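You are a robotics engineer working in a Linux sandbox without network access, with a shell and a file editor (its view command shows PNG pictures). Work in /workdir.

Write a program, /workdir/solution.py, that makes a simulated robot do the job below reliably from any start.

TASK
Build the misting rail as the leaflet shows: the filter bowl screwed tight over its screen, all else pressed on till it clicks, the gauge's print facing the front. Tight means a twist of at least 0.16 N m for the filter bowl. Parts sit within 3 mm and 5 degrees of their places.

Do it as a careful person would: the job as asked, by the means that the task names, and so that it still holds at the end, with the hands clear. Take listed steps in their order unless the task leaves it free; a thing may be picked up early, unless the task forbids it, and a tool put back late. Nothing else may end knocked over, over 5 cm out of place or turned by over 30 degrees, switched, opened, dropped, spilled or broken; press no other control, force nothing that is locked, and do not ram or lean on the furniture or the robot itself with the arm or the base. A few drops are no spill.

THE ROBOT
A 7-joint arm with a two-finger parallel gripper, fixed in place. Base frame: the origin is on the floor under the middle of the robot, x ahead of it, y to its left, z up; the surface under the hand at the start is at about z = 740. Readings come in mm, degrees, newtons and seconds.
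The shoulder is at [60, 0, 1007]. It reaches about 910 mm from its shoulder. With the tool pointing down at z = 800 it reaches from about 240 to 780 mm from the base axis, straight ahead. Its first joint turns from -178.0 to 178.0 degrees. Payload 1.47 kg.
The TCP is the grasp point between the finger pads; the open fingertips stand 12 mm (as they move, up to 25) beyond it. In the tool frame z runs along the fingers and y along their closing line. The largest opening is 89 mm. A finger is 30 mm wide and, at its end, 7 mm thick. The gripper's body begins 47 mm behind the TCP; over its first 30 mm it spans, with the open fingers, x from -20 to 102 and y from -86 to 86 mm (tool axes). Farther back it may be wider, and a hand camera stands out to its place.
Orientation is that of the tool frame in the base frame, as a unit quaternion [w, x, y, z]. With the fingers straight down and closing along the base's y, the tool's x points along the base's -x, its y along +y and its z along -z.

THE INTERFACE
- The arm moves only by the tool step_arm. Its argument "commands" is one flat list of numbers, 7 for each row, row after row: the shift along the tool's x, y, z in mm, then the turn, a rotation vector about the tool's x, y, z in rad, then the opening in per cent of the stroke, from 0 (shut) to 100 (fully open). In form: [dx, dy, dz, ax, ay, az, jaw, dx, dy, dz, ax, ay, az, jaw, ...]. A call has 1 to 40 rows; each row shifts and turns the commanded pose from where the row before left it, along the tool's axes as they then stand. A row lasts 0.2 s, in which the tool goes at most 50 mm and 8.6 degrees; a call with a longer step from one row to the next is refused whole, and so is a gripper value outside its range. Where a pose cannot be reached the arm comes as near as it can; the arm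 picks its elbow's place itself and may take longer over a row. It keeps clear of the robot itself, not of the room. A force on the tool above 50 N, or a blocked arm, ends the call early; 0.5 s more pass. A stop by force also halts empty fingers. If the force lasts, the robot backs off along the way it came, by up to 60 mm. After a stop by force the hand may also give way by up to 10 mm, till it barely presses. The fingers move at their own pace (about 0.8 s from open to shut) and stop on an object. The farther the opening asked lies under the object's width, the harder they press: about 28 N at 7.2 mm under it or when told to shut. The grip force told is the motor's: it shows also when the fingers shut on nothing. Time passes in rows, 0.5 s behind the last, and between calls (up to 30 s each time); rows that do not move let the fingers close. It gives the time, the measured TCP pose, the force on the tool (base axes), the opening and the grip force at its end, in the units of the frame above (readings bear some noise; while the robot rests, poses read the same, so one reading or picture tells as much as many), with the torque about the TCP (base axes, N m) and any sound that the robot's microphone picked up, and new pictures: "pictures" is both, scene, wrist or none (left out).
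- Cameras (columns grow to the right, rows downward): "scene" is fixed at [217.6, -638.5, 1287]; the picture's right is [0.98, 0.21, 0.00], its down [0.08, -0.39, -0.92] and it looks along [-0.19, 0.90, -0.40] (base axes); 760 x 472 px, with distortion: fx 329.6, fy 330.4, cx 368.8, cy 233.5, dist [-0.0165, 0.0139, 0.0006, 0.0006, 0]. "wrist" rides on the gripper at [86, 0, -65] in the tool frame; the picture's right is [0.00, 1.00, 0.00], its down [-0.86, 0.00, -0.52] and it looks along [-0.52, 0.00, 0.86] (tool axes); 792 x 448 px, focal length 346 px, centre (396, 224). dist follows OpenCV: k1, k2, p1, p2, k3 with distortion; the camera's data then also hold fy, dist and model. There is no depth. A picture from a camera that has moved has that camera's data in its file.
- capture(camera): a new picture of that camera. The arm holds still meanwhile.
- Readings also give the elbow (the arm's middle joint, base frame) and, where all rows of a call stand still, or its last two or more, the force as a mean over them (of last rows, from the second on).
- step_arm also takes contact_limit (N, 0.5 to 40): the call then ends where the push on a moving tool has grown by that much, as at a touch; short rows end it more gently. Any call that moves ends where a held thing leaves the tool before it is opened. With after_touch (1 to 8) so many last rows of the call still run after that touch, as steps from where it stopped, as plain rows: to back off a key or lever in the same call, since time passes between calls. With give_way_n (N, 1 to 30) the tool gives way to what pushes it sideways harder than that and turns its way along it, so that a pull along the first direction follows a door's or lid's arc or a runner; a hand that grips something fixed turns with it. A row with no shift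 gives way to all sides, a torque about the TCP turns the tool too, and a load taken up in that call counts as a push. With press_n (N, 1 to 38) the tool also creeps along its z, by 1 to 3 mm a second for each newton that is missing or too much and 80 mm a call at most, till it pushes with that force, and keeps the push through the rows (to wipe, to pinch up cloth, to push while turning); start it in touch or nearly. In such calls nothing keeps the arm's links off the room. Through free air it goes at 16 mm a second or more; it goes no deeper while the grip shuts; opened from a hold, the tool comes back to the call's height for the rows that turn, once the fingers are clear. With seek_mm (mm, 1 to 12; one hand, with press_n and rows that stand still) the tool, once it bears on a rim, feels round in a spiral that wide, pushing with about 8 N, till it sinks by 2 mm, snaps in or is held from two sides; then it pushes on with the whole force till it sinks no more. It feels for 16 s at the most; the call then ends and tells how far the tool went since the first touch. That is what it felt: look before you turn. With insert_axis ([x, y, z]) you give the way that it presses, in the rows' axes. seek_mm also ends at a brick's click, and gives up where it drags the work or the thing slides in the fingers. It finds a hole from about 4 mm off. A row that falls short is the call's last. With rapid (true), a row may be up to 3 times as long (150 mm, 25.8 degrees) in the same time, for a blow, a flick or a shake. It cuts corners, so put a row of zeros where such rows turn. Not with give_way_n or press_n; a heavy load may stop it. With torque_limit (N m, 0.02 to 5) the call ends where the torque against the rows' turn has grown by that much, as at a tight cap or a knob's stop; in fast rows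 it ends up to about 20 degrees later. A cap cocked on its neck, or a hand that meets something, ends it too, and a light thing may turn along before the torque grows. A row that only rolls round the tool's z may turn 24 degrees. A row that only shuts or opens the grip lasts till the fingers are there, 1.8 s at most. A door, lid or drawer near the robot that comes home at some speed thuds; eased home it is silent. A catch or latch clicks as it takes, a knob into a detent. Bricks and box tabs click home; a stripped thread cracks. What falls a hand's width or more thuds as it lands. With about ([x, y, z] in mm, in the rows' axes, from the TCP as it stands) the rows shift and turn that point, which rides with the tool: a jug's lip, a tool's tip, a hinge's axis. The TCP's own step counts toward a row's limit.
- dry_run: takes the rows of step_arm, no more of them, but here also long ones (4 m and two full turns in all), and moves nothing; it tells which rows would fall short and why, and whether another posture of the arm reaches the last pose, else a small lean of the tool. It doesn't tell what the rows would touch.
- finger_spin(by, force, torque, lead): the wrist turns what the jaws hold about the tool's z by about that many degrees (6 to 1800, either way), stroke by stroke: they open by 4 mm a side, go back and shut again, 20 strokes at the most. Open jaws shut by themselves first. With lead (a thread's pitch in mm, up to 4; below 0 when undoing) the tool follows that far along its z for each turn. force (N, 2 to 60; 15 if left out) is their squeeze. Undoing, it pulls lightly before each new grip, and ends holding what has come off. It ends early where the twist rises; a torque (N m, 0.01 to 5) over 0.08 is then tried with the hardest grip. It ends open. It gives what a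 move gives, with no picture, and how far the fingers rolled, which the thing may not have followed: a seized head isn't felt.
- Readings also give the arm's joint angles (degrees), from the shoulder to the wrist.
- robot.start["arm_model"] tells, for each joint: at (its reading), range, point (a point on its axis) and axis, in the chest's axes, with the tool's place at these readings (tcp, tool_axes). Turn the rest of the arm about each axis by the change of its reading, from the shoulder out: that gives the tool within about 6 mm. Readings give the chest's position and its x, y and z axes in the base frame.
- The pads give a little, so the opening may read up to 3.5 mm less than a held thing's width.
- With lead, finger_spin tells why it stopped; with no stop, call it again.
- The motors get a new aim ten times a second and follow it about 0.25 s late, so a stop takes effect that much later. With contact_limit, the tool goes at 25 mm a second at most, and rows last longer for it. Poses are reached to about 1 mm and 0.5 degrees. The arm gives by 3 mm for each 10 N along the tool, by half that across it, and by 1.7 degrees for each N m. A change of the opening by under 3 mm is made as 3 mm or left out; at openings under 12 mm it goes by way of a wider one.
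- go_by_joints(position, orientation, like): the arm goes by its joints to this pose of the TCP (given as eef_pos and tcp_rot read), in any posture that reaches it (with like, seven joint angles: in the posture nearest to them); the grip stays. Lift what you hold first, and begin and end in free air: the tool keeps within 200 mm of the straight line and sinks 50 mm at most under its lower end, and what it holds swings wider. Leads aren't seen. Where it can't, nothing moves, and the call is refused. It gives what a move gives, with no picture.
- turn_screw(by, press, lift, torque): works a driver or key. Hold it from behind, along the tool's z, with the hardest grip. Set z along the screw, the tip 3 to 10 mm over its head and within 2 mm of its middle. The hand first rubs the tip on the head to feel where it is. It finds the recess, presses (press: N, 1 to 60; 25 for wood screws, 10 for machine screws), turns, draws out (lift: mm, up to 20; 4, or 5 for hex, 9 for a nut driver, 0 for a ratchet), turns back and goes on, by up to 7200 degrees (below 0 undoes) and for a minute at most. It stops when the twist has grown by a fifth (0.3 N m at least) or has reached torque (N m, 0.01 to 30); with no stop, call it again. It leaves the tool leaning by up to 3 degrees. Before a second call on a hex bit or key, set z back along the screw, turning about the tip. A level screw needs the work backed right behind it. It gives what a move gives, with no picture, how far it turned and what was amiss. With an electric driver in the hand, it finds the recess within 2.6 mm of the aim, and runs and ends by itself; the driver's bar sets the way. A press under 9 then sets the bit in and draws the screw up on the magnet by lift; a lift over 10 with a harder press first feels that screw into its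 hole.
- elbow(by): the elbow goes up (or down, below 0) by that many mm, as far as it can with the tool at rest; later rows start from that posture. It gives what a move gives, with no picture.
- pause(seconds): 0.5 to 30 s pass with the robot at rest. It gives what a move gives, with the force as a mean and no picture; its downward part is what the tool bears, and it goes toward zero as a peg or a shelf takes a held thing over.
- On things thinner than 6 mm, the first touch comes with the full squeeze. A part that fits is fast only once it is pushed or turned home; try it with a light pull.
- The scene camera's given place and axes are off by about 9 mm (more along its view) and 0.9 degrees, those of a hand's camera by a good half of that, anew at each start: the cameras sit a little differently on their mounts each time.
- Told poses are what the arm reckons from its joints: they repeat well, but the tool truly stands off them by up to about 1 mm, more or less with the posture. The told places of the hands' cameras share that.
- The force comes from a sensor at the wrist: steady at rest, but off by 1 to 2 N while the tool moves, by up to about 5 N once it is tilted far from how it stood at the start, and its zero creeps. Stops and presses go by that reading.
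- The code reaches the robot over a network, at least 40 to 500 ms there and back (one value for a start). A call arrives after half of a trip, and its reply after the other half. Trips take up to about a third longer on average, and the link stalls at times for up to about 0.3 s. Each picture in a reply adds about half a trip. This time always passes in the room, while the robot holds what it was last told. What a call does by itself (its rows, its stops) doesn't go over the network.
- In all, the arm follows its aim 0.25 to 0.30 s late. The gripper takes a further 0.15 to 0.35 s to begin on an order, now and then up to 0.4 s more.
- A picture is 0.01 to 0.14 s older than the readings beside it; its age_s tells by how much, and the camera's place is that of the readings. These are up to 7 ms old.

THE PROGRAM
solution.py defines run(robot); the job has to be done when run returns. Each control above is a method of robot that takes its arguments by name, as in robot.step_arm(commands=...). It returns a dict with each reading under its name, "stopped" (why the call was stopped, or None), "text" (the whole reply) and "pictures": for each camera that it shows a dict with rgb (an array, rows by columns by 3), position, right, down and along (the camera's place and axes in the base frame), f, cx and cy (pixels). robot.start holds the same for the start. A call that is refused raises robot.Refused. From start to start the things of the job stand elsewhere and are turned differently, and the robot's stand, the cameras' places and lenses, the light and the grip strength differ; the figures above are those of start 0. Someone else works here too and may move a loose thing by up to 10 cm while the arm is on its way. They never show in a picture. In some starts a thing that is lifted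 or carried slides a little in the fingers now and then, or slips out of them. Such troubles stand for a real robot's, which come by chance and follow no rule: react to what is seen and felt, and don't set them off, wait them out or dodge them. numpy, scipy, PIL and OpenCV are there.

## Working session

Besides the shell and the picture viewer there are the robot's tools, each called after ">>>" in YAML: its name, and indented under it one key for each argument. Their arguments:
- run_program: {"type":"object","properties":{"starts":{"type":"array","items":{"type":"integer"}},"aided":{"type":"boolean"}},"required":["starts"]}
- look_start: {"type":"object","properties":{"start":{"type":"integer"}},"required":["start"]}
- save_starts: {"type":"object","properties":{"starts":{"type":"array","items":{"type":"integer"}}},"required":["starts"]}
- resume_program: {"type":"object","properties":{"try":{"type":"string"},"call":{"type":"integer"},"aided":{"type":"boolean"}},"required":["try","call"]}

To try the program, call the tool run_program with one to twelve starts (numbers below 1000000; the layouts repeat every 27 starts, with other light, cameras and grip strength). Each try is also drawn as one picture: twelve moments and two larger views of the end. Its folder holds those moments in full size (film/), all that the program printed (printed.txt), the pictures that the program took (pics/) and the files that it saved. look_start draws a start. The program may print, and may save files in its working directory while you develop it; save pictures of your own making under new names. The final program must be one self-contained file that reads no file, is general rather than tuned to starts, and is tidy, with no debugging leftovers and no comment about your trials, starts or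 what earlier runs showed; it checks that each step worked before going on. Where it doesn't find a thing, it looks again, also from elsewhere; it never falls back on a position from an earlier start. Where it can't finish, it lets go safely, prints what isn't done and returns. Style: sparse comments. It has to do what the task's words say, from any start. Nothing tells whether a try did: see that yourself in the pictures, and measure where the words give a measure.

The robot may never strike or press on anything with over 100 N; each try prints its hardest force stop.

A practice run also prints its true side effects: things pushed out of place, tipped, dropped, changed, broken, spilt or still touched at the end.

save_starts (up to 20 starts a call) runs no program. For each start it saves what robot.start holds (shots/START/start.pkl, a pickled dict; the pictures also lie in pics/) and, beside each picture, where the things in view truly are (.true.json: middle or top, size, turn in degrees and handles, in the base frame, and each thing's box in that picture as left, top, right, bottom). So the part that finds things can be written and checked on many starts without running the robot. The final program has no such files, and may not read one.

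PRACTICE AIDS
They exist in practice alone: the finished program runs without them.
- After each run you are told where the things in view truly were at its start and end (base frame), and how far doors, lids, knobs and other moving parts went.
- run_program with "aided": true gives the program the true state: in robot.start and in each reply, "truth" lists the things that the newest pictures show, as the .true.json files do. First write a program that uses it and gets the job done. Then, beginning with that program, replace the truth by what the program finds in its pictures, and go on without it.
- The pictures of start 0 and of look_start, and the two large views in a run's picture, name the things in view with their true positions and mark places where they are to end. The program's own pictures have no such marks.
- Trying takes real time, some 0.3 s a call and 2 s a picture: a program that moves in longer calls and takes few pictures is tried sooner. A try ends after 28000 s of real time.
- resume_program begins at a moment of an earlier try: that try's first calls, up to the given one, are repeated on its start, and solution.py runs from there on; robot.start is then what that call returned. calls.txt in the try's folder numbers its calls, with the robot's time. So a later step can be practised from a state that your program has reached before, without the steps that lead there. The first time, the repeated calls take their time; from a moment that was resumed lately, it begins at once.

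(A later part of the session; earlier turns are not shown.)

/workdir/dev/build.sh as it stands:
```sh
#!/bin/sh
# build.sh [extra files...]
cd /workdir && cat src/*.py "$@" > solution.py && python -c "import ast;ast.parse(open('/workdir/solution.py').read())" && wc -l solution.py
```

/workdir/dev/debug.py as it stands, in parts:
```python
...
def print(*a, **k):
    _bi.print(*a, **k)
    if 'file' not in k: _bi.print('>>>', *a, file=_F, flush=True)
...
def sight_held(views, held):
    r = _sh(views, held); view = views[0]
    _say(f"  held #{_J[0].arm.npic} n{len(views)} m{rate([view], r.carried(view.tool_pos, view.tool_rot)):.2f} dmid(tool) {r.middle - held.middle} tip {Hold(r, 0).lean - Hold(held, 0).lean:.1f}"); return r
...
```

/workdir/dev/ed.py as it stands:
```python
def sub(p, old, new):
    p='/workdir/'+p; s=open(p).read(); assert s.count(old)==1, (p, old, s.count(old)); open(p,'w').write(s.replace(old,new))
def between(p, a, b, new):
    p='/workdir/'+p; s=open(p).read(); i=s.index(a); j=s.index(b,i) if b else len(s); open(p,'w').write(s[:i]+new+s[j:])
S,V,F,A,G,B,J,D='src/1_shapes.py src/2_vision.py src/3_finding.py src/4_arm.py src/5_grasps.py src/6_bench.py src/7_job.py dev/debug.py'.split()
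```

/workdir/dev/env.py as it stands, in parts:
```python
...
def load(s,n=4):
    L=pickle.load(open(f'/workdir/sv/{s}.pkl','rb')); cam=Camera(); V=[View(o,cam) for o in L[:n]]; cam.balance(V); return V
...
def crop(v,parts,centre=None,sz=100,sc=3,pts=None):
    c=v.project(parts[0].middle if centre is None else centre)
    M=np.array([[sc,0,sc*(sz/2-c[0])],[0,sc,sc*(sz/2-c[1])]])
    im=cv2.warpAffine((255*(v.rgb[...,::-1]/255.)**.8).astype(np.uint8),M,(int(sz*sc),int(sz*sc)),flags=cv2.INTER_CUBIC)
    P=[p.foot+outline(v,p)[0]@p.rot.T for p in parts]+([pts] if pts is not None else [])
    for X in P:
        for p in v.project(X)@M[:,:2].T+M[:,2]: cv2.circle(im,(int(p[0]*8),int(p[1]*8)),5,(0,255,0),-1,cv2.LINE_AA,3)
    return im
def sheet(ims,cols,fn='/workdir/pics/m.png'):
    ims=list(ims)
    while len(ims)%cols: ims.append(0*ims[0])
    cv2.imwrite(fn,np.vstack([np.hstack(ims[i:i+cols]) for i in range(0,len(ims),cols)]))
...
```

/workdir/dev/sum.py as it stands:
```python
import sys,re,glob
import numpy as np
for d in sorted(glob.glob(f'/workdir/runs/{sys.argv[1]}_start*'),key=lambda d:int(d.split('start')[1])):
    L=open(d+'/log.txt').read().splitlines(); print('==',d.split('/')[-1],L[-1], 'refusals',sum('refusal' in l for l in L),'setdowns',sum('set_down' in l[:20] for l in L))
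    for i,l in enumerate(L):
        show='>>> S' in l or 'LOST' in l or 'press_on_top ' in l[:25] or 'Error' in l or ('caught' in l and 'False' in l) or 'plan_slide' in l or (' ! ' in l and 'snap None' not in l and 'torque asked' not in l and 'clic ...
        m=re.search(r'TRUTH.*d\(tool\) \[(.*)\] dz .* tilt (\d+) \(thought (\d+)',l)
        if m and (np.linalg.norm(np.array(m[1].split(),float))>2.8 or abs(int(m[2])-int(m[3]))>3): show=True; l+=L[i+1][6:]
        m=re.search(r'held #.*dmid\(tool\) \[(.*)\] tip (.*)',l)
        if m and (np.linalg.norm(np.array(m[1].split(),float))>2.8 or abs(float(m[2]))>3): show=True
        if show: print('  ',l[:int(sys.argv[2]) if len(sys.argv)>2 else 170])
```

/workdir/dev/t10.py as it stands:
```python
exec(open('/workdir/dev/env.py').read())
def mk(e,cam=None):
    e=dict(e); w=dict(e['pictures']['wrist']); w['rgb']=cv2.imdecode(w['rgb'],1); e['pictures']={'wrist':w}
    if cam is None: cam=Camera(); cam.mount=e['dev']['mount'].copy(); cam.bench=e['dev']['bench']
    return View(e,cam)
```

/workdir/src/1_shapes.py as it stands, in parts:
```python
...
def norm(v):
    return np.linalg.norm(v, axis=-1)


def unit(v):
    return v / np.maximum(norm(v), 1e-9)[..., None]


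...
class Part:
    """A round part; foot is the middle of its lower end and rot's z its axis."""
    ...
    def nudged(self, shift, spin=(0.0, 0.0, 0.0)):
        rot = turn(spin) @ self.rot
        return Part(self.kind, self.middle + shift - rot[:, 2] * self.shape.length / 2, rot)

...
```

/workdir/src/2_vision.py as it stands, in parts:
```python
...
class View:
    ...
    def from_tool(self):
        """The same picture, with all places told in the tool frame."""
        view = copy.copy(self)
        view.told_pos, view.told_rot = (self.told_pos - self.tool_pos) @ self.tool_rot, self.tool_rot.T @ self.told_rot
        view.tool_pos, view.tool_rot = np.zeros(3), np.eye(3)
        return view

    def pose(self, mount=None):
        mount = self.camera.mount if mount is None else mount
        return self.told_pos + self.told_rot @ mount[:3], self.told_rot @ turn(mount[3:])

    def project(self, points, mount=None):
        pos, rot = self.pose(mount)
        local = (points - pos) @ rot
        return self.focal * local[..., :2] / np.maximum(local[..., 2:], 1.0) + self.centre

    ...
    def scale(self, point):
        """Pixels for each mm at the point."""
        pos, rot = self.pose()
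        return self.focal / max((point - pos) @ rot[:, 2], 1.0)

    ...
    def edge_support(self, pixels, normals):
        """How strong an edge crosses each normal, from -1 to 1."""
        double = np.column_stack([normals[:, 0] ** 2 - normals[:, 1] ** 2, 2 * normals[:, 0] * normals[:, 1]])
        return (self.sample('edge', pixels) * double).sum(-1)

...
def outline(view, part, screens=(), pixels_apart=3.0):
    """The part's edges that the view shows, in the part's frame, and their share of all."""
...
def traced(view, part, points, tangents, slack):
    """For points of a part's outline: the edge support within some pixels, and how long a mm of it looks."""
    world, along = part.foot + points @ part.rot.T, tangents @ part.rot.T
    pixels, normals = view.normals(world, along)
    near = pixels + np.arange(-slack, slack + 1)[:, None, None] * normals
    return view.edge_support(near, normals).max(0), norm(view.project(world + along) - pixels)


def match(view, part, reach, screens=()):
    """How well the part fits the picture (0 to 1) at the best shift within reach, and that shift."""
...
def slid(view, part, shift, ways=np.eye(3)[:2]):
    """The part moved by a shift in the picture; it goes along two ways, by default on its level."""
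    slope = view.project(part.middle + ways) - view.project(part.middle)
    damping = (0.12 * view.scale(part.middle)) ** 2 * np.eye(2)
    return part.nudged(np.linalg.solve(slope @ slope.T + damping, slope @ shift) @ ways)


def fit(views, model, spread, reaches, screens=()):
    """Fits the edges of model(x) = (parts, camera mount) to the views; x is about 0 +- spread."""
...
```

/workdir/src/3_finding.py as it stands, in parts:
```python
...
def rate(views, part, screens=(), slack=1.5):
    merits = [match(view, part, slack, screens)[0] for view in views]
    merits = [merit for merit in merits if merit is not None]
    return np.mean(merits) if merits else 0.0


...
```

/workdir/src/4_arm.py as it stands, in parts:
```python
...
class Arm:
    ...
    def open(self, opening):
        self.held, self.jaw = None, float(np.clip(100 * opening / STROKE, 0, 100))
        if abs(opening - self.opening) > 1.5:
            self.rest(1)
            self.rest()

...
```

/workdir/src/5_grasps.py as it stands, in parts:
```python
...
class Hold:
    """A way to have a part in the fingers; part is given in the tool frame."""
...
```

```bash
cd /workdir && grep -A14 "held #22 n1" runs/053_start239/log.txt | cut -c1-140 | grep -E "held|LANDED|caught|feel"; grep -A14 "held #24 n1" runs/052_start237/log.txt | cut -c1-140| grep -E "held|LANDED|caught|feel"; grep -A16 "held #63 n1" runs/052_start236/log.txt | cut -c1-140| grep -E "held|LANDED|caught|feel"; cat > dev/h5.py <<'EOF'
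exec(open('/workdir/dev/t10.py').read())
ims=[]
for r,i in [('053_start239',22),('052_start237',24),('052_start236',63)]:
    L=pickle.load(open('/workdir/runs/'+r+'/L.pkl','rb')); e=L[i]; v=mk(e).from_tool(); h=Part(*e['dev']['held'])
    closing=np.array([0,1.,0]); ray=unit(h.middle-v.pose()[0]); ways=np.array([closing,np.cross(closing,ray),ray])
    whole=traced(v,h,*outline(v,h)[:2],1)[1].sum()
    print(r,ray)
    for depth in (-6,-4,-2,0,2,4,6,8):
        g=h.nudged(depth*ray); g=slid(v,g,match(v,g,10)[1],ways[:2])
        x=fit([v],lambda x:([g.nudged(x@ways[:2])],None),(1,1),(2,1.5)); g=g.nudged(x@ways[:2])
        print(depth,(g.middle-h.middle).round(1),'rate %.2f ev %.2f'%(rate([v],g),np.dot(*traced(v,g,*outline(v,g)[:2],1))/whole))
        if depth in(-4,0,4): ims.append(crop(v,[g],h.middle,sz=200,sc=2))
sheet(ims,3)
EOF
python3 dev/h5.py
```

```text
[125]   held #22 n1 m0.47 dmid(tool) [-0.9  0.3  4.6] tip -0.0
[129]   held #23 n2 m0.48 dmid(tool) [-0.7  0.5  4.4] tip 0.1
[140]   feel True left [0.2 0.8 5.7] F [-0.3 -0.2  0.2]
[146]   LANDED filter screen lean -0 err x 0.4 y 0.6 z -0.3
[186]   feel True left [-0.2 -0.2 10.6] F [ 0.  -0.1  0.5]
[188]   held #24 n1 m0.71 dmid(tool) [ 0.7 -0.5  0.6] tip -0.0
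[192]   held #25 n1 m0.68 dmid(tool) [-0.5  0.  -0.4] tip -0.0
[202]   feel True left [0.6 0.1 5.4] F [ 0.9 -0.4  0.6]
[207]   LANDED filter screen lean 30 err x 0.1 y -0.7 z -0.1
[252]   held #27 n1 m0.69 dmid(tool) [0.  0.2 0. ] tip 0.0
[261]   feel True left [0.3 0.6 8.4] F [ 0.   0.  -0.4]
[1052]   held #63 n1 m0.37 dmid(tool) [ 1.2 -0.5  1. ] tip 0.0
[1060]   feel True left [ 0.   0.2 20.1] F [-0.2 -1.4  0.9]
[1068] caught  -> False z 847.4 
[1070]   feel False left [-0.2  0.2 -0.4] F [-0.1 -1.2  0.6]
[1077]   feel True left [ 0.3  0.1 19.6] F [ 0.  -1.2  0.9]
[1084] caught  -> False z 847.2 
[1086]   feel False left [ 0.1  0.1 -0.3] F [-0.  -1.3  0.5]
[1094]   feel True left [ 0.1 -0.4 17. ] F [-0.8 -2.   1. ]
053_start239 [-0.74  0.01  0.67]
-6 [ 7.2  0.7 -1.1] rate 0.40 ev 0.45
-4 [ 5.5 -0.9  0.1] rate 0.44 ev 0.38
-2 [3.8 0.8 1.2] rate 0.48 ev 0.54
0 [2.2 0.9 2.4] rate 0.45 ev 0.56
2 [0.5 0.5 3.5] rate 0.47 ev 0.56
4 [-1.1  0.3  4.8] rate 0.48 ev 0.56
6 [-2.7  0.2  5.9] rate 0.46 ev 0.54
8 [-3.9  0.2  7.6] rate 0.43 ev 0.45
052_start237 [-0.66 -0.01  0.75]
-6 [ 4.3 -0.5 -4.2] rate 0.75 ev 0.87
-4 [ 3.  -0.5 -2.7] rate 0.78 ev 0.85
-2 [ 1.6 -0.5 -1.2] rate 0.77 ev 0.83
0 [ 0.4 -0.9  0.3] rate 0.73 ev 0.76
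2 [-1.  -1.1  1.8] rate 0.64 ev 0.67
4 [-2.4  0.   3.3] rate 0.58 ev 0.54
6 [-3.8 -0.   4.7] rate 0.54 ev 0.49
8 [-3.8 -0.3  7.3] rate 0.51 ev 0.45
052_start236 [-0.66 -0.02  0.75]
-6 [ 4.9 -0.2 -3.6] rate 0.37 ev 0.37
-4 [-0.5  0.4 -5.8] rate 0.37 ev 0.36
-2 [-0.6 -0.1 -3.2] rate 0.35 ev 0.66
0 [-1.8 -0.3 -1.6] rate 0.38 ev 0.70
2 [-3.2 -0.5 -0.2] rate 0.40 ev 0.71
4 [-4.6 -0.7  1.2] rate 0.40 ev 0.69
6 [-6.4 -0.6  2.3] rate 0.41 ev 0.62
8 [-3.2  1.3  7.8] rate 0.36 ev 0.32
```

View /workdir/pics/m.png

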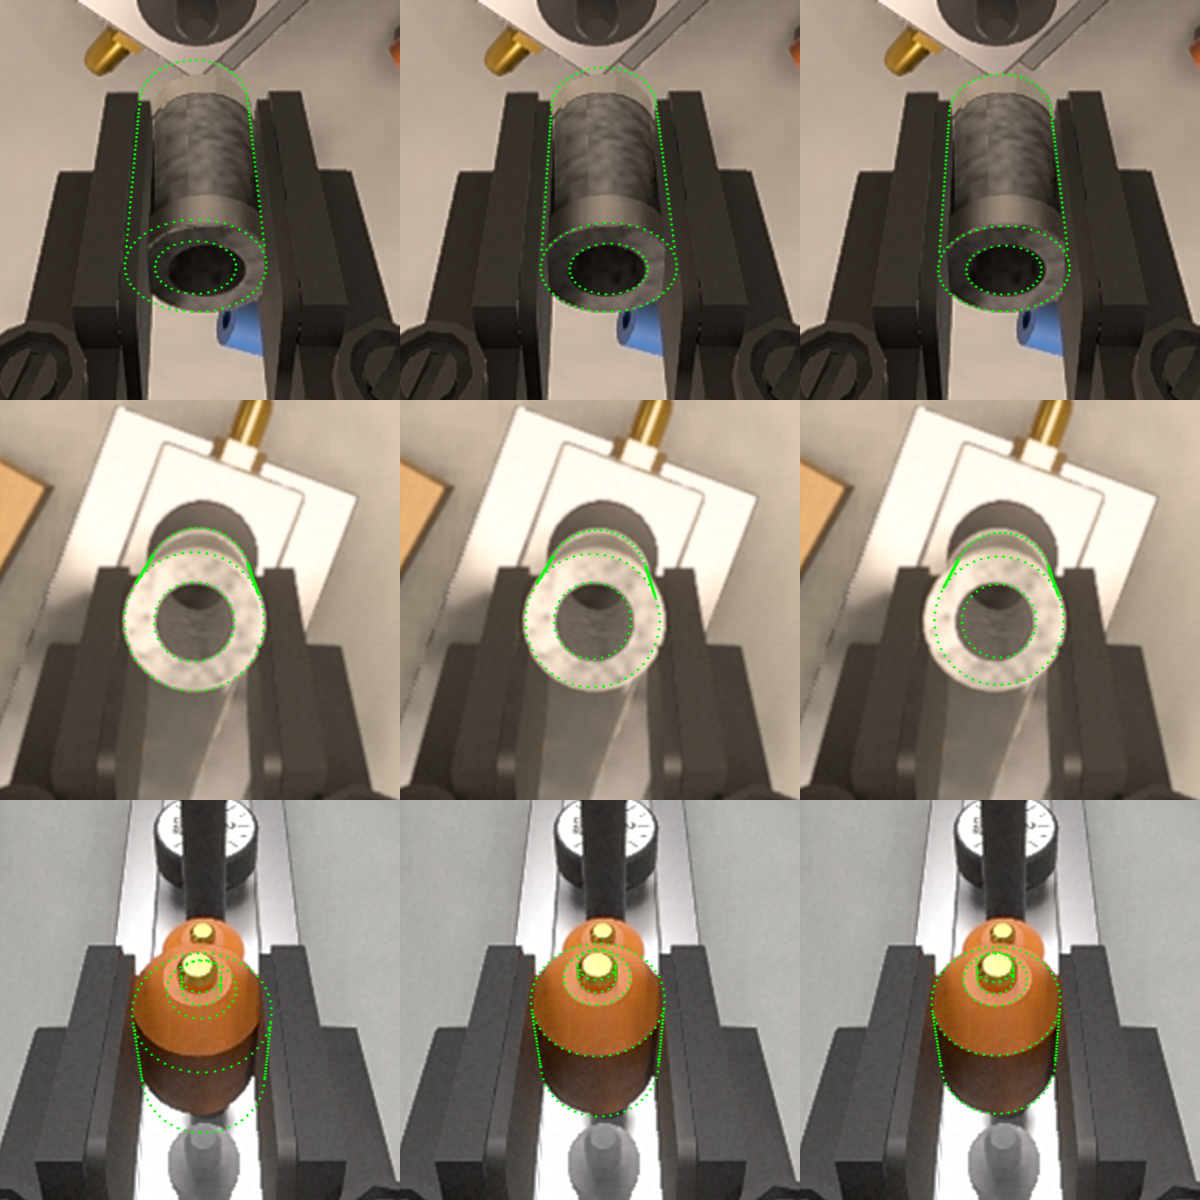

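```bash
cd /workdir && python3 - <<'EOF'
exec(open('dev/ed.py').read())
sub(V,'''the edge support within some pixels, and how long a mm of it looks."""''','''the edge support within some pixels, and the foreshortening."""''')
sub(V,'''    return view.edge_support(near, normals).max(0), norm(view.project(world + along) - pixels)
''','''    stretch = norm(view.project(world + along) - pixels) / view.scale(part.middle)
    return view.edge_support(near, normals).max(0), stretch
''')
EOF
python3 - <<'EOF'
exec(open('/workdir/dev/t10.py').read())
for r,i in [('053_start239',22),('052_start237',24),('052_start236',63),('049_start235',41),('056_start261',70),('052_start231',63),('055_start257',61)]:
    L=pickle.load(open('/workdir/runs/'+r+'/L.pkl','rb')); e=L[i]; h=Part(*e['dev']['held']); t=time.time(); s=sight_held([mk(e)],h)
    print(r,(s.middle-h.middle).round(1),round(Hold(s,0).lean-Hold(h,0).lean,1),f'{time.time()-t:.1f}s')
EOF
dev/build.sh dev/debug.py; python3 dev/sum.py 056 150
```

```text
053_start239 [-0.9  0.3  4.6] -0.0 0.5s
052_start237 [ 3.2 -0.5 -2.9] 0.1 0.5s
052_start236 [-2.2 -0.4 -1.1] -1.0 0.5s
049_start235 [0.8 0.4 6.8] 0.7 0.4s
056_start261 [-0.9  0.2 -0.9] -9.0 0.4s
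052_start231 [-2.2  0.4 -2.2] -3.0 0.4s
055_start257 [-0.5  0.6 -0.4] -0.0 0.4s
2333 solution.py
== 056_start259 [941] END done 12 cpu 45 refusals 2 setdowns 0
== 056_start260 [843] END done 12 cpu 49 refusals 3 setdowns 1
== 056_start261 [1196] END done 12 cpu 81 refusals 4 setdowns 2
   [222]    ! None the held thing left the tool; the commanded pose is now the measured one
   [222]   LOST filter bowl from [489.5 414.9 905.3] at [499.5 373.4 877.9] ['build', 'next_step', 'g', 'set_down', 'carry', 'travel', 'swing']  | grasp_
   >>> Setback: the filter bowl left the fingers.
   [743]    ! None stopped in row 7: the held thing left the tool; the commanded pose is now the measured one
   [743]   LOST long riser from [420.6 213.2 861.7] at [421.  212.9 906.9] ['take', 'rise', '_g', 'glide', 'send', '_c', 'call'] 33.2, 1.0, 52.0, -50.4] 
   >>> Setback: the long riser left the fingers.
   [1144]   held #70 n1 m0.63 dmid(tool) [-0.9  0.2 -0.9] tip -9.0
   [1148]   held #71 n2 m0.61 dmid(tool) [-1.2  0.2 -1. ] tip -8.3
== 056_start262 [941] END done 12 cpu 48 refusals 1 setdowns 1
== 056_start263 [1200] END done 12 cpu 79 refusals 2 setdowns 5
   [101] plan_slide (696.00) -> ([-45.   5.   0.] (orange nozzle@[552.9 264.4 750. ]/[-0.65, 0.76, 0.0]) .)  
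== 056_start264 [1289] END done 12 cpu 77 refusals 2 setdowns 5
   [108] plan_slide (696.00) -> ([-15. -35.   0.] () .)  
== 056_start265 [1099] END done 12 cpu 58 refusals 3 setdowns 4
   [94] plan_slide (696.00) -> ([-50. -60.   0.] (orange nozzle@[585.5 168.9 750. ]/[0.51, 0.86, 0.0] blue nozzle@[619.4  94.1 750. ]/[-0.33, 0.94, 0.0])
```

>>> run_program:
  starts: [266,267,268,269,270,271,272]

```text
start 266: the program ran to its end; ended at 1013 s after 532 calls; force stops 0; side effects: none; picture: runs/057_start266/film.png
truly, at the start (base frame, mm): mist manifold middle [672.0, 54.0, 768.0], turned -87.0 degrees; filter screen middle [622.0, 434.0, 757.0], turned -59.0 degrees; filter bowl middle [690.0, 573.0, 759.0], turned -72.0 degrees; valve wheel middle [679.0, 449.0, 753.0], turned 152.0 degrees; pressure gauge middle [429.0, 419.0, 755.0], turned -126.0 degrees; long riser middle [456.0, 169.0, 808.0], turned -75.0 degrees; blue nozzle middle [582.0, 235.0, 750.0], turned -155.0 degrees; short riser middle [491.0, 41.0, 788.0], turned -75.0 degrees; orange nozzle middle [585.0, 162.0, 750.0], turned -85.0 degrees; short riser middle [480.0, 84.0, 788.0], turned -75.0 degrees; orange nozzle middle [581.0, 356.0, 750.0], turned -123.0 degrees; long riser middle [468.0, 126.0, 808.0], turned -75.0 degrees; blue nozzle middle [527.0, 302.0, 750.0], turned -162.0 degrees; pale slat middle [623.0, -345.0, 747.0], turned 1.0 degrees; pale slat middle [623.0, -395.0, 747.0], turned -1.0 degrees; pale slat middle [623.0, -445.0, 747.0], turned -1.0 degrees
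truly, at the end (base frame, mm): mist manifold middle [672.0, 54.0, 768.0], turned -87.0 degrees; filter screen middle [665.0, 186.0, 801.0], turned -76.0 degrees; filter bowl middle [666.0, 186.0, 804.0], turned 74.0 degrees; valve wheel middle [668.0, 131.0, 789.0], turned 175.0 degrees; pressure gauge middle [671.0, 76.0, 791.0], turned -87.0 degrees; long riser middle [673.0, 26.0, 830.0], turned -91.0 degrees; blue nozzle middle [680.0, -99.0, 885.0], turned -97.0 degrees; short riser middle [675.0, -16.0, 810.0], turned -81.0 degrees; orange nozzle middle [677.0, -57.0, 845.0], turned 160.0 degrees; short riser middle [677.0, -57.0, 810.0], turned -112.0 degrees; orange nozzle middle [675.0, -16.0, 845.0], turned -180.0 degrees; long riser middle [679.0, -99.0, 830.0], turned -101.0 degrees; blue nozzle middle [673.0, 26.0, 885.0], turned -178.0 degrees
The misting rail is built.

start 267: the program ran to its end; ended at 935 s after 524 calls; force stops 0; side effects: none; picture: runs/057_start267/film.png
truly, at the start (base frame, mm): mist manifold middle [658.0, 203.0, 768.0], turned -82.0 degrees; filter screen middle [479.0, 519.0, 757.0], turned -118.0 degrees; filter bowl middle [637.0, 546.0, 767.0], turned -112.0 degrees; valve wheel middle [598.0, 458.0, 753.0], turned -121.0 degrees; pressure gauge middle [512.0, 355.0, 755.0], turned -60.0 degrees; long riser middle [500.0, 257.0, 808.0], turned -85.0 degrees; blue nozzle middle [442.0, 151.0, 750.0], turned 176.0 degrees; short riser middle [511.0, 125.0, 788.0], turned -85.0 degrees; orange nozzle middle [488.0, 12.0, 750.0], turned -42.0 degrees; short riser middle [507.0, 169.0, 788.0], turned -85.0 degrees; orange nozzle middle [545.0, 63.0, 750.0], turned -132.0 degrees; long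 riser middle [503.0, 213.0, 808.0], turned -85.0 degrees; blue nozzle middle [756.0, 210.0, 750.0], turned -136.0 degrees
truly, at the end (base frame, mm): mist manifold middle [658.0, 203.0, 768.0], turned -82.0 degrees; filter screen middle [638.0, 333.0, 801.0], turned -141.0 degrees; filter bowl middle [639.0, 334.0, 804.0], turned -118.0 degrees; valve wheel middle [647.0, 279.0, 789.0], turned -103.0 degrees; pressure gauge middle [655.0, 225.0, 791.0], turned -82.0 degrees; long riser middle [681.0, 51.0, 830.0], turned -108.0 degrees; blue nozzle middle [662.0, 175.0, 885.0], turned 129.0 degrees; short riser middle [668.0, 134.0, 810.0], turned -85.0 degrees; orange nozzle middle [668.0, 134.0, 845.0], turned 98.0 degrees; short riser middle [674.0, 92.0, 810.0], turned -108.0 degrees; orange nozzle middle [674.0, 92.0, 845.0], turned -81.0 degrees; long riser middle [662.0, 175.0, 830.0], turned -97.0 degrees; blue nozzle middle [681.0, 51.0, 885.0], turned -125.0 degrees
The misting rail is built.

start 268: the program ran to its end; ended at 1034 s after 568 calls; force stops 0; side effects: none; picture: runs/057_start268/film.png
truly, at the start (base frame, mm): mist manifold middle [709.0, 222.0, 768.0], turned -89.0 degrees; filter screen middle [513.0, 459.0, 757.0], turned -38.0 degrees; filter bowl middle [598.0, 408.0, 759.0], turned -129.0 degrees; valve wheel middle [456.0, 314.0, 753.0], turned 29.0 degrees; pressure gauge middle [515.0, 383.0, 755.0], turned -146.0 degrees; long riser middle [535.0, 148.0, 808.0], turned -91.0 degrees; blue nozzle middle [601.0, 228.0, 750.0], turned -98.0 degrees; short riser middle [531.0, 16.0, 788.0], turned -91.0 degrees; orange nozzle middle [458.0, 147.0, 750.0], turned 59.0 degrees; short riser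 middle [532.0, 60.0, 788.0], turned -91.0 degrees; orange nozzle middle [510.0, -94.0, 750.0], turned -32.0 degrees; long riser middle [534.0, 104.0, 808.0], turned -91.0 degrees; blue nozzle middle [457.0, -2.0, 750.0], turned -85.0 degrees; peg strip middle [533.0, 82.0, 753.0], turned -91.0 degrees
truly, at the end (base frame, mm): mist manifold middle [678.0, 201.0, 768.0], turned -89.0 degrees; filter screen middle [675.0, 332.0, 801.0], turned -57.0 degrees; filter bowl middle [675.0, 333.0, 804.0], turned -157.0 degrees; valve wheel middle [676.0, 278.0, 789.0], turned 20.0 degrees; pressure gauge middle [678.0, 223.0, 791.0], turned -89.0 degrees; long riser middle [679.0, 173.0, 830.0], turned -90.0 degrees; blue nozzle middle [682.0, 47.0, 885.0], turned 169.0 degrees; short riser middle [680.0, 131.0, 810.0], turned -80.0 degrees; orange nozzle middle [681.0, 89.0, 845.0], turned -89.0 degrees; short riser middle [681.0, 89.0, 810.0], turned -110.0 degrees; orange nozzle middle [680.0, 131.0, 845.0], turned -163.0 degrees; long riser middle [682.0, 47.0, 830.0], turned -101.0 degrees; blue nozzle middle [679.0, 173.0, 885.0], turned -169.0 degrees
The misting rail is built.

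start 269: the program ran to its end; ended at 957 s after 503 calls; force stops 0; side effects: none; picture: runs/057_start269/film.png
truly, at the start (base frame, mm): mist manifold middle [702.0, 55.0, 768.0], turned 94.0 degrees; filter screen middle [573.0, 524.0, 757.0], turned -111.0 degrees; filter bowl middle [662.0, 483.0, 767.0], turned -79.0 degrees; valve wheel middle [560.0, 439.0, 753.0], turned 90.0 degrees; pressure gauge middle [589.0, 303.0, 755.0], turned 19.0 degrees; long riser middle [514.0, 264.0, 808.0], turned -92.0 degrees; blue nozzle middle [511.0, -99.0, 750.0], turned 55.0 degrees; short riser middle [509.0, 132.0, 788.0], turned -92.0 degrees; orange nozzle middle [579.0, -16.0, 750.0], turned -96.0 degrees; short riser middle [511.0, 176.0, 788.0], turned -92.0 degrees; orange nozzle middle [473.0, 73.0, 750.0], turned 9.0 degrees; long riser middle [512.0, 220.0, 808.0], turned -92.0 degrees; blue nozzle middle [606.0, 44.0, 750.0], turned 86.0 degrees; peg strip middle [512.0, 198.0, 753.0], turned -92.0 degrees
truly, at the end (base frame, mm): mist manifold middle [701.0, 55.0, 768.0], turned 94.0 degrees; filter screen middle [709.0, -77.0, 801.0], turned -176.0 degrees; filter bowl middle [710.0, -77.0, 804.0], turned 15.0 degrees; valve wheel middle [706.0, -22.0, 789.0], turned 63.0 degrees; pressure gauge middle [703.0, 33.0, 791.0], turned 94.0 degrees; long riser middle [699.0, 83.0, 830.0], turned -117.0 degrees; blue nozzle middle [699.0, 83.0, 885.0], turned -176.0 degrees; short riser middle [697.0, 125.0, 810.0], turned -95.0 degrees; orange nozzle middle [697.0, 125.0, 845.0], turned -177.0 degrees; short riser middle [694.0, 167.0, 810.0], turned -118.0 degrees; orange nozzle middle [694.0, 167.0, 845.0], turned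 -177.0 degrees; long riser middle [691.0, 208.0, 830.0], turned -97.0 degrees; blue nozzle middle [691.0, 209.0, 885.0], turned 114.0 degrees
The misting rail is built.

start 270: the program ran to its end; ended at 1051 s after 571 calls; force stops 0; side effects: none; picture: runs/057_start270/film.png
truly, at the start (base frame, mm): mist manifold middle [560.0, 332.0, 768.0], turned -37.0 degrees; filter screen middle [288.0, 344.0, 757.0], turned -18.0 degrees; filter bowl middle [469.0, 578.0, 759.0], turned 60.0 degrees; valve wheel middle [285.0, 566.0, 753.0], turned -153.0 degrees; pressure gauge middle [387.0, 263.0, 755.0], turned 53.0 degrees; long riser middle [489.0, 235.0, 808.0], turned -74.0 degrees; blue nozzle middle [619.0, 71.0, 750.0], turned 152.0 degrees; short riser middle [525.0, 108.0, 788.0], turned -74.0 degrees; orange nozzle middle [659.0, 23.0, 750.0], turned 17.0 degrees; short riser middle [513.0, 151.0, 788.0], turned -74.0 degrees; orange nozzle middle [837.0, 147.0, 750.0], turned 123.0 degrees; long riser middle [501.0, 193.0, 808.0], turned -74.0 degrees; blue nozzle middle [557.0, -14.0, 750.0], turned -85.0 degrees; blue seedling pot middle [154.0, 522.0, 787.0], turned 54.0 degrees; peg strip middle [507.0, 172.0, 753.0], turned -74.0 degrees; pink seedling pot middle [214.0, 603.0, 787.0], turned 36.0 degrees
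truly, at the end (base frame, mm): mist manifold middle [560.0, 332.0, 768.0], turned -37.0 degrees; filter screen middle [453.0, 409.0, 801.0], turned -24.0 degrees; filter bowl middle [454.0, 410.0, 804.0], turned -137.0 degrees; valve wheel middle [498.0, 377.0, 789.0], turned -158.0 degrees; pressure gauge middle [542.0, 345.0, 791.0], turned -37.0 degrees; long riser middle [582.0, 315.0, 830.0], turned -70.0 degrees; blue nozzle middle [582.0, 315.0, 885.0], turned -136.0 degrees; short riser middle [616.0, 290.0, 810.0], turned -62.0 degrees; orange nozzle middle [616.0, 290.0, 845.0], turned -146.0 degrees; short riser middle [650.0, 265.0, 810.0], turned -81.0 degrees; orange nozzle middle [650.0, 265.0, 845.0], turned -101.0 degrees; long riser middle [684.0, 240.0, 830.0], turned -81.0 degrees; blue nozzle middle [684.0, 240.0, 885.0], turned -87.0 degrees
Setback: the filter bowl is not where it was seen.
The misting rail is built.

start 271: the program ran to its end; ended at 1022 s after 551 calls; force stops 0; side effects: none; picture: runs/057_start271/film.png
truly, at the start (base frame, mm): mist manifold middle [617.0, 322.0, 768.0], turned -109.0 degrees; filter screen middle [493.0, 547.0, 757.0], turned -119.0 degrees; filter bowl middle [689.0, 584.0, 767.0], turned -68.0 degrees; valve wheel middle [461.0, 608.0, 753.0], turned 117.0 degrees; pressure gauge middle [420.0, 382.0, 755.0], turned -50.0 degrees; long riser middle [478.0, 307.0, 808.0], turned -94.0 degrees; blue nozzle middle [409.0, -14.0, 750.0], turned -22.0 degrees; short riser middle [469.0, 175.0, 788.0], turned -94.0 degrees; orange nozzle middle [471.0, 67.0, 750.0], turned -71.0 degrees; short riser middle [472.0, 219.0, 788.0], turned -94.0 degrees; orange nozzle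 middle [632.0, 102.0, 750.0], turned 35.0 degrees; long riser middle [475.0, 263.0, 808.0], turned -94.0 degrees; blue nozzle middle [394.0, 210.0, 750.0], turned 177.0 degrees
truly, at the end (base frame, mm): mist manifold middle [591.0, 280.0, 768.0], turned -108.0 degrees; filter screen middle [632.0, 405.0, 801.0], turned -129.0 degrees; filter bowl middle [632.0, 405.0, 804.0], turned -160.0 degrees; valve wheel middle [615.0, 353.0, 789.0], turned 99.0 degrees; pressure gauge middle [598.0, 301.0, 791.0], turned -108.0 degrees; long riser middle [582.0, 253.0, 830.0], turned -102.0 degrees; blue nozzle middle [542.0, 134.0, 885.0], turned -57.0 degrees; short riser middle [569.0, 213.0, 810.0], turned -90.0 degrees; orange nozzle middle [556.0, 174.0, 845.0], turned -108.0 degrees; short riser middle [556.0, 174.0, 810.0], turned -101.0 degrees; orange nozzle middle [569.0, 213.0, 845.0], turned 151.0 degrees; long riser middle [542.0, 134.0, 830.0], turned -112.0 degrees; blue nozzle middle [582.0, 253.0, 885.0], turned 123.0 degrees; peg strip middle [473.0, 241.0, 753.0], turned -94.0 degrees
Setback: the filter screen is not where it was seen.
The misting rail is built.

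start 272: the program ran to its end; ended at 1089 s after 506 calls; force stops 0; side effects: none; picture: runs/057_start272/film.png
truly, at the start (base frame, mm): mist manifold middle [301.0, 501.0, 768.0], turned -171.0 degrees; filter screen middle [-11.0, 559.0, 757.0], turned -84.0 degrees; filter bowl middle [68.0, 569.0, 759.0], turned 10.0 degrees; valve wheel middle [-10.0, 621.0, 753.0], turned -34.0 degrees; pressure gauge middle [132.0, 314.0, 755.0], turned 46.0 degrees; long riser middle [321.0, 385.0, 808.0], turned -25.0 degrees; blue nozzle middle [525.0, 478.0, 750.0], turned -87.0 degrees; short riser middle [441.0, 329.0, 788.0], turned -25.0 degrees; orange nozzle middle [580.0, 399.0, 750.0], turned -64.0 degrees; short riser middle [401.0, 347.0, 788.0], turned -25.0 degrees; orange nozzle middle [587.0, 343.0, 750.0], turned -2.0 degrees; long riser middle [361.0, 366.0, 808.0], turned -25.0 degrees; blue nozzle middle [521.0, 295.0, 750.0], turned -18.0 degrees; pink seedling pot middle [-175.0, 478.0, 787.0], turned 81.0 degrees; yellow seedling pot middle [-175.0, 578.0, 787.0], turned 90.0 degrees; blue seedling pot middle [-160.0, 378.0, 787.0], turned 99.0 degrees
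truly, at the end (base frame, mm): mist manifold middle [301.0, 501.0, 768.0], turned -171.0 degrees; filter screen middle [431.0, 521.0, 801.0], turned -103.0 degrees; filter bowl middle [432.0, 522.0, 804.0], turned -21.0 degrees; valve wheel middle [377.0, 513.0, 789.0], turned -4.0 degrees; pressure gauge middle [323.0, 504.0, 791.0], turned -171.0 degrees; long riser middle [149.0, 477.0, 830.0], turned -6.0 degrees; blue nozzle middle [149.0, 477.0, 885.0], turned 159.0 degrees; short riser middle [232.0, 490.0, 810.0], turned 3.0 degrees; orange nozzle middle [232.0, 490.0, 845.0], turned -84.0 degrees; short riser middle [191.0, 483.0, 810.0], turned -17.0 degrees; orange nozzle middle [191.0, 483.0, 845.0], turned -171.0 degrees; long riser middle [274.0, 497.0, 830.0], turned -6.0 degrees; blue nozzle middle [274.0, 497.0, 885.0], turned -34.0 degrees; blue seedling pot middle [-160.0, 378.0, 787.0], turned 99.0 degrees
The misting rail is built.
```

```bash
cd /workdir && python3 dev/sum.py 057 150 && wc -l src/*.py
```

```text
== 057_start266 [1013] END done 12 cpu 61 refusals 3 setdowns 2
   [984] caught  -> False z 883.6 
== 057_start267 [935] END done 12 cpu 66 refusals 2 setdowns 2
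== 057_start268 [1034] END done 12 cpu 60 refusals 3 setdowns 2
   [104] plan_slide (696.00) -> ([-30. -30.   0.] () .)  
== 057_start269 [957] END done 12 cpu 58 refusals 1 setdowns 1
== 057_start270 [1051] END done 12 cpu 92 refusals 2 setdowns 3
   >>> Setback: the filter bowl is not where it was seen.
== 057_start271 [1022] END done 12 cpu 72 refusals 2 setdowns 1
   [97] plan_slide (696.00) -> ([-25. -55.   0.] () .)  
   >>> Setback: the filter screen is not where it was seen.
== 057_start272 [1089] END done 12 cpu 64 refusals 3 setdowns 1
   299 src/1_shapes.py
   294 src/2_vision.py
   400 src/3_finding.py
   283 src/4_arm.py
   119 src/5_grasps.py
   232 src/6_bench.py
   581 src/7_job.py
  2208 total
```

```bash
cd /workdir && cat src/1_shapes.py
```

```text
"""Builds the misting rail. Lengths are in mm, angles in degrees, forces in N."""
import contextlib
import copy
import functools
import itertools

import cv2
import numpy as np
from scipy import ndimage
from scipy.optimize import least_squares
from scipy.spatial import ConvexHull
from scipy.spatial.transform import Rotation

BENCH = 740.0
RAIL_TOP = 776.0
PEG_FOOT = 755.0
UP = np.array([0.0, 0.0, 1.0])

# Along the manifold: the filter head, then the six spigots.
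STATIONS = (-135.1, -80.0, -25.0, 25.0, 67.0, 109.0, 151.0)


class Trouble(Exception):
    """A step did not work out; place is where a part that went missing was last."""

    def __init__(self, message, place=None):
        super().__init__(message)
        self.place = place


def norm(v):
    return np.linalg.norm(v, axis=-1)


def unit(v):
    return v / np.maximum(norm(v), 1e-9)[..., None]


def heading(angle):
    a = np.radians(angle)
    return np.stack([np.cos(a), np.sin(a), 0.0 * a], -1)


def bearing(v):
    return np.degrees(np.arctan2(v[..., 1], v[..., 0]))


def wrap(angle):
    return (angle + 180.0) % 360.0 - 180.0


def turn(vector):
    return Rotation.from_rotvec(vector, degrees=True).as_matrix()


def turn_between(a, b):
    """The rotation vector from frame a to frame b, in a's axes."""
    return Rotation.from_matrix(a.T @ b).as_rotvec(degrees=True)


def frame(axis):
    """A frame with the given z axis; its x is as near to level as can be."""
    x = np.cross(UP, axis) if abs(axis[2]) < 0.99 else np.cross([0.0, 1.0, 0.0], axis)
    return np.column_stack([unit(x), np.cross(axis, unit(x)), axis])


class Shape:
    """A solid of revolution: rows of radius, height and the colour up to the next row."""

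    def __init__(self, rows, bulk, grip=None, clear_from=np.inf, bore=0.0, open_ended=False):
        self.profile = np.array([row[:2] for row in rows], float)
        self.colours = [row[2] for row in rows[:-1]]
        self.bulk = bulk
        self.grip = grip
        self.clear_from = clear_from
        self.bore = bore
        self.radius, self.length = self.profile.max(0)
        self.rims = [row for row in self.profile[int(open_ended):] if row[0] > 0]
        self.rims += [(bore, clear_from)] if bore else []

    def seen(self, points, eye):
        """Which points the solid itself does not hide from the eye."""
        steps = np.geomspace(0.5, 1.5 * max(self.length, 2 * self.radius), 18)
        ray = points[:, None] + unit(eye - points)[:, None] * steps[:, None]
        heights = self.profile[:, 1] + 1e-6 * np.arange(len(self.profile))
        wall = np.interp(ray[..., 2], heights, self.profile[:, 0], 0, 0)
        out = norm(ray[..., :2])
        return ~((out < wall - 0.12) & (out >= self.bore) & (ray[..., 2] < self.clear_from)).any(1)

    def outline(self, eye, spacing):
        """Points and tangents of the rims and silhouettes that show from the eye."""
        points, tangents = [], []
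        for r, z in self.rims:
            angles = np.linspace(0, 360, int(6.3 * r / spacing) + 4, endpoint=False)
            points.append(r * heading(angles) + z * UP)
            tangents.append(heading(angles + 90))
        for (r0, z0), (r1, z1) in zip(self.profile, self.profile[1:]):
            if z1 - z0 < 2:
                continue
            graze = (r0 + (r1 - r0) / (z1 - z0) * (eye[2] - z0)) / max(norm(eye[:2]), 1e-6)
            if abs(graze) >= 1:
                continue
            share = np.linspace(0.08, 0.92, int((z1 - z0) / spacing) + 2)[:, None]
            for side in (-1, 1):
                out = heading(bearing(eye) + side * np.degrees(np.arccos(graze)))
                edge = out * (r1 - r0) + (z1 - z0) * UP
                points.append(out * r0 + z0 * UP + share * edge)
                tangents.append(np.tile(unit(edge), (len(share), 1)))
        points, tangents = np.vstack(points), np.vstack(tangents)
        shown = self.seen(points, eye)
        return points[shown], tangents[shown]

    def patches(self, eye):
        """For each colour, surface points that face the eye and the area that each shows."""
        found = {}
        out = heading(np.arange(0.0, 360.0, 30.0))
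        for (r0, z0), (r1, z1), colour in zip(self.profile, self.profile[1:], self.colours):
            if colour is None:
                continue
            for share in (0.3, 0.7):
                r = r0 + share * (r1 - r0)
                points = r * out + (z0 + share * (z1 - z0)) * UP
                area = r * ((out * (z1 - z0) - (r1 - r0) * UP) * unit(eye - points)).sum(1)
                found.setdefault(colour, []).append(np.column_stack([points, area]))
        for colour, rows in found.items():
            rows = np.vstack(rows)
            rows = rows[rows[:, 3] > 0]
            rows = rows[self.seen(rows[:, :3], eye)]
            if len(rows):
                yield colour, rows[:, :3], rows[:, 3]


def riser_shape(length, colour):
    rows = [(0, 0, 'dark'), (4.3, 0, colour), (8.45, 0, colour), (8.45, 13, None), (6.4, 13, colour),
            (6.4, length - 6.3, None), (7.9, length - 6.3, colour), (7.9, length, colour),
            (3.85, length, colour), (3.85, length + 9, None), (2.6, length + 12, None), (0, length + 12)]
    return Shape(rows, [(8.5, 0, length), (4, length, length + 12)], grip=(15.8, length - 6.3, length))


def riser_tip_shape(colour):
    rows = [(6.4, 0, colour), (6.4, 10, None), (7.9, 10, colour), (7.9, 16.3, colour), (3.85, 16.3, colour),
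            (3.85, 25.3, None), (2.6, 28.3, None), (0, 28.3)]
    return Shape(rows, [(8, 0, 28.3)], open_ended=True)


def nozzle_shape(colour):
    rows = [(0, 0, None), (4.3, 0, colour), (10, 0, colour), (10, 19, colour), (4.8, 24, None),
            (2.7, 24, None), (2.7, 27, None), (0, 27)]
    return Shape(rows, [(10, 0, 21), (5, 21, 27)], grip=(20, 0, 19))


# bulk: cylinders (radius, from, to) that enclose it; grip: the width and the stretch to hold.
SHAPES = {
    'filter screen': Shape(
        [(0, 0, 'dark'), (5.5, 0, 'light'), (9.6, 0, 'grey'), (9.6, 34, 'light'), (5.5, 34, 'dark'), (0, 34)],
        [(9.6, 0, 34)], grip=(19.2, 0, 34)),
    'filter bowl': Shape(
        [(0, 0, None), (14.8, 0, 'dark'), (19.3, 0, 'dark'), (19.3, 14, None), (18, 14, 'glass'),
         (18, 48, None), (16.5, 53.5, 'glass'), (0, 54)],
        [(19.3, 0, 54)], grip=(38, 0, 49), clear_from=14, bore=14.8),
    'valve wheel': Shape(
        [(0, 0, 'dark'), (4.3, 0, 'red'), (8.8, 0, 'red'), (8.8, 14.5, 'red'), (16.3, 14.5, 'red'),
         (16.3, 23, 'red'), (14.2, 26, 'red'), (0, 26)],
        [(9, 0, 14.5), (16.5, 14.5, 26)], grip=(32.5, 14.5, 23.5)),
    'pressure gauge': Shape(
        [(0, 0, 'dark'), (4.3, 0, 'brass'), (10.2, 0, 'brass'), (10.2, 13.6, 'dark'), (20, 13.6, 'dark'),
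         (20, 28.7, None), (17.9, 30, 'light'), (0, 30)],
        [(11, 0, 13.6), (20, 13.6, 30)], grip=(40, 13.6, 28.7)),
    'short riser': riser_shape(55, 'grey'),
    'long riser': riser_shape(95, 'dark'),
    'short riser tip': riser_tip_shape('grey'),
    'long riser tip': riser_tip_shape('dark'),
    'orange nozzle': nozzle_shape('orange'),
    'blue nozzle': nozzle_shape('blue'),
    'filter head': Shape(
        [(14.2, 0, 'dark'), (14.2, 7.8, 'dark'), (4.85, 7.8, 'dark'), (4.85, 17.7, None), (3, 21, None), (0, 21)],
        [(14.2, 0, 8), (5, 8, 21)]),
    'spigot': Shape(
        [(3.85, 0, 'brass'), (3.85, 9, 'brass'), (2.57, 12, 'brass'), (0, 12)], [(4, 0, 12)]),
}


class Part:
    """A round part; foot is the middle of its lower end and rot's z its axis."""

    def __init__(self, kind, foot, rot):
        self.kind, self.foot, self.rot = kind, np.array(foot, float), rot
        self.shape = SHAPES[kind]

    @property
    def axis(self):
        return self.rot[:, 2]

    @property
    def middle(self):
        return self.foot + self.axis * self.shape.length / 2

    @property
    def lowest(self):
        return self.foot[2] + (self.shape.profile @ [-norm(self.axis[:2]), self.axis[2]]).min()

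    def carried(self, pos, rot):
        """This part, given in the frame (pos, rot), in that frame's parent."""
        return Part(self.kind, pos + rot @ self.foot, rot @ self.rot)

    def within(self, pos, rot):
        return Part(self.kind, (self.foot - pos) @ rot, rot.T @ self.rot)

    def nudged(self, shift, spin=(0.0, 0.0, 0.0)):
        rot = turn(spin) @ self.rot
        return Part(self.kind, self.middle + shift - rot[:, 2] * self.shape.length / 2, rot)

    def distance(self, points):
        offset = points - self.foot
        z = offset @ self.axis
        out = np.sqrt(np.maximum((offset * offset).sum(-1) - z * z, 0))
        return np.min([np.maximum(out - r, np.maximum(low - z, z - high))
                       for r, low, high in self.shape.bulk], 0)


class Block:
    """A box, given by two corners in the frame (origin, rot)."""

    def __init__(self, origin, rot, low, high):
        self.origin, self.rot = origin, rot
        self.low, self.high = np.array(low, float), np.array(high, float)

    def distance(self, points):
        local = (points - self.origin) @ self.rot
        beyond = np.maximum(self.low - local, local - self.high)
        return norm(np.maximum(beyond, 0)) + np.minimum(beyond.max(-1), 0)

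    def corners(self):
        return self.origin + np.array(list(itertools.product(*zip(self.low, self.high)))) @ self.rot.T


def column(foot, half_width, height):
    return Block(foot, np.eye(3), (-half_width, -half_width, 0), (half_width, half_width, height))


class Rail:
    """The manifold; its front is at -y when the filter head is at -x."""

    def __init__(self, x, y, yaw):
        self.pose = np.array([x, y, yaw])
        self.origin, self.rot = np.array([x, y, RAIL_TOP]), turn(yaw * UP)
        self.stations = [Part('spigot' if i else 'filter head', self.origin + s * self.rot[:, 0], self.rot)
                         for i, s in enumerate(STATIONS)]
        self.plate = Block(self.origin, self.rot, (-167, -40, -36), (177, 40, -30))
        self.body = Block(self.origin, self.rot, (-159, -21, -36), (169, 21, 0))
        self.inlet = Block(self.origin, self.rot, (-183, -9, -26), (-160, 9, -6))
        self.solids = [self.plate, self.body, self.inlet] + self.stations


class Strip:
    """The wooden strip on whose pegs the risers come."""

    def __init__(self, centre, yaw):
        origin, rot = np.array([*centre, BENCH]), turn(yaw * UP)
        self.board = Block(origin, rot, (-93, -28, 0), (93, 28, PEG_FOOT - BENCH))
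        self.pegs = [origin + along * rot[:, 0] for along in (-66, -22, 22, 66)]
        self.solids = [self.board] + [Block(peg, rot, (-4, -4, 0), (4, 4, 26)) for peg in self.pegs]


def resting(kind, spot, axis, floor=BENCH):
    """The part at rest with its middle over the spot."""
    part = Part(kind, spot - axis * SHAPES[kind].length / 2, frame(axis))
    return part.nudged((floor - part.lowest) * UP)


def part_spheres(part):
    spheres = []
    for r, low, high in part.shape.bulk:
        inset = min(0.6 * r, (high - low) / 2)
        for z in np.linspace(low + inset, high - inset, int((high - low) / 12) + 2):
            spheres.append((*(part.foot + z * part.axis), np.hypot(r, inset)))
    return np.array(spheres)


def placed(spheres, pos, rot):
    return pos[:, None] + spheres[:, :3] @ rot.transpose(0, 2, 1)


def clearance(centres, radii, solids, cap=40.0):
    """The least gap from each set of spheres to the solids."""
    least = np.full(len(centres), cap)
    if len(centres):
        middle = centres.mean(0)
        spread = norm(centres - middle).max(0) + radii
        for solid in solids:
            near = solid.distance(middle) < spread + cap
            if near.any():
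                least = np.minimum(least, (solid.distance(centres[:, near]) - radii[near]).min(1))
    return least


def gap_to(part, solids):
    spheres = part_spheres(part)
    return clearance(spheres[None, :, :3], spheres[:, 3], solids)[0]
```

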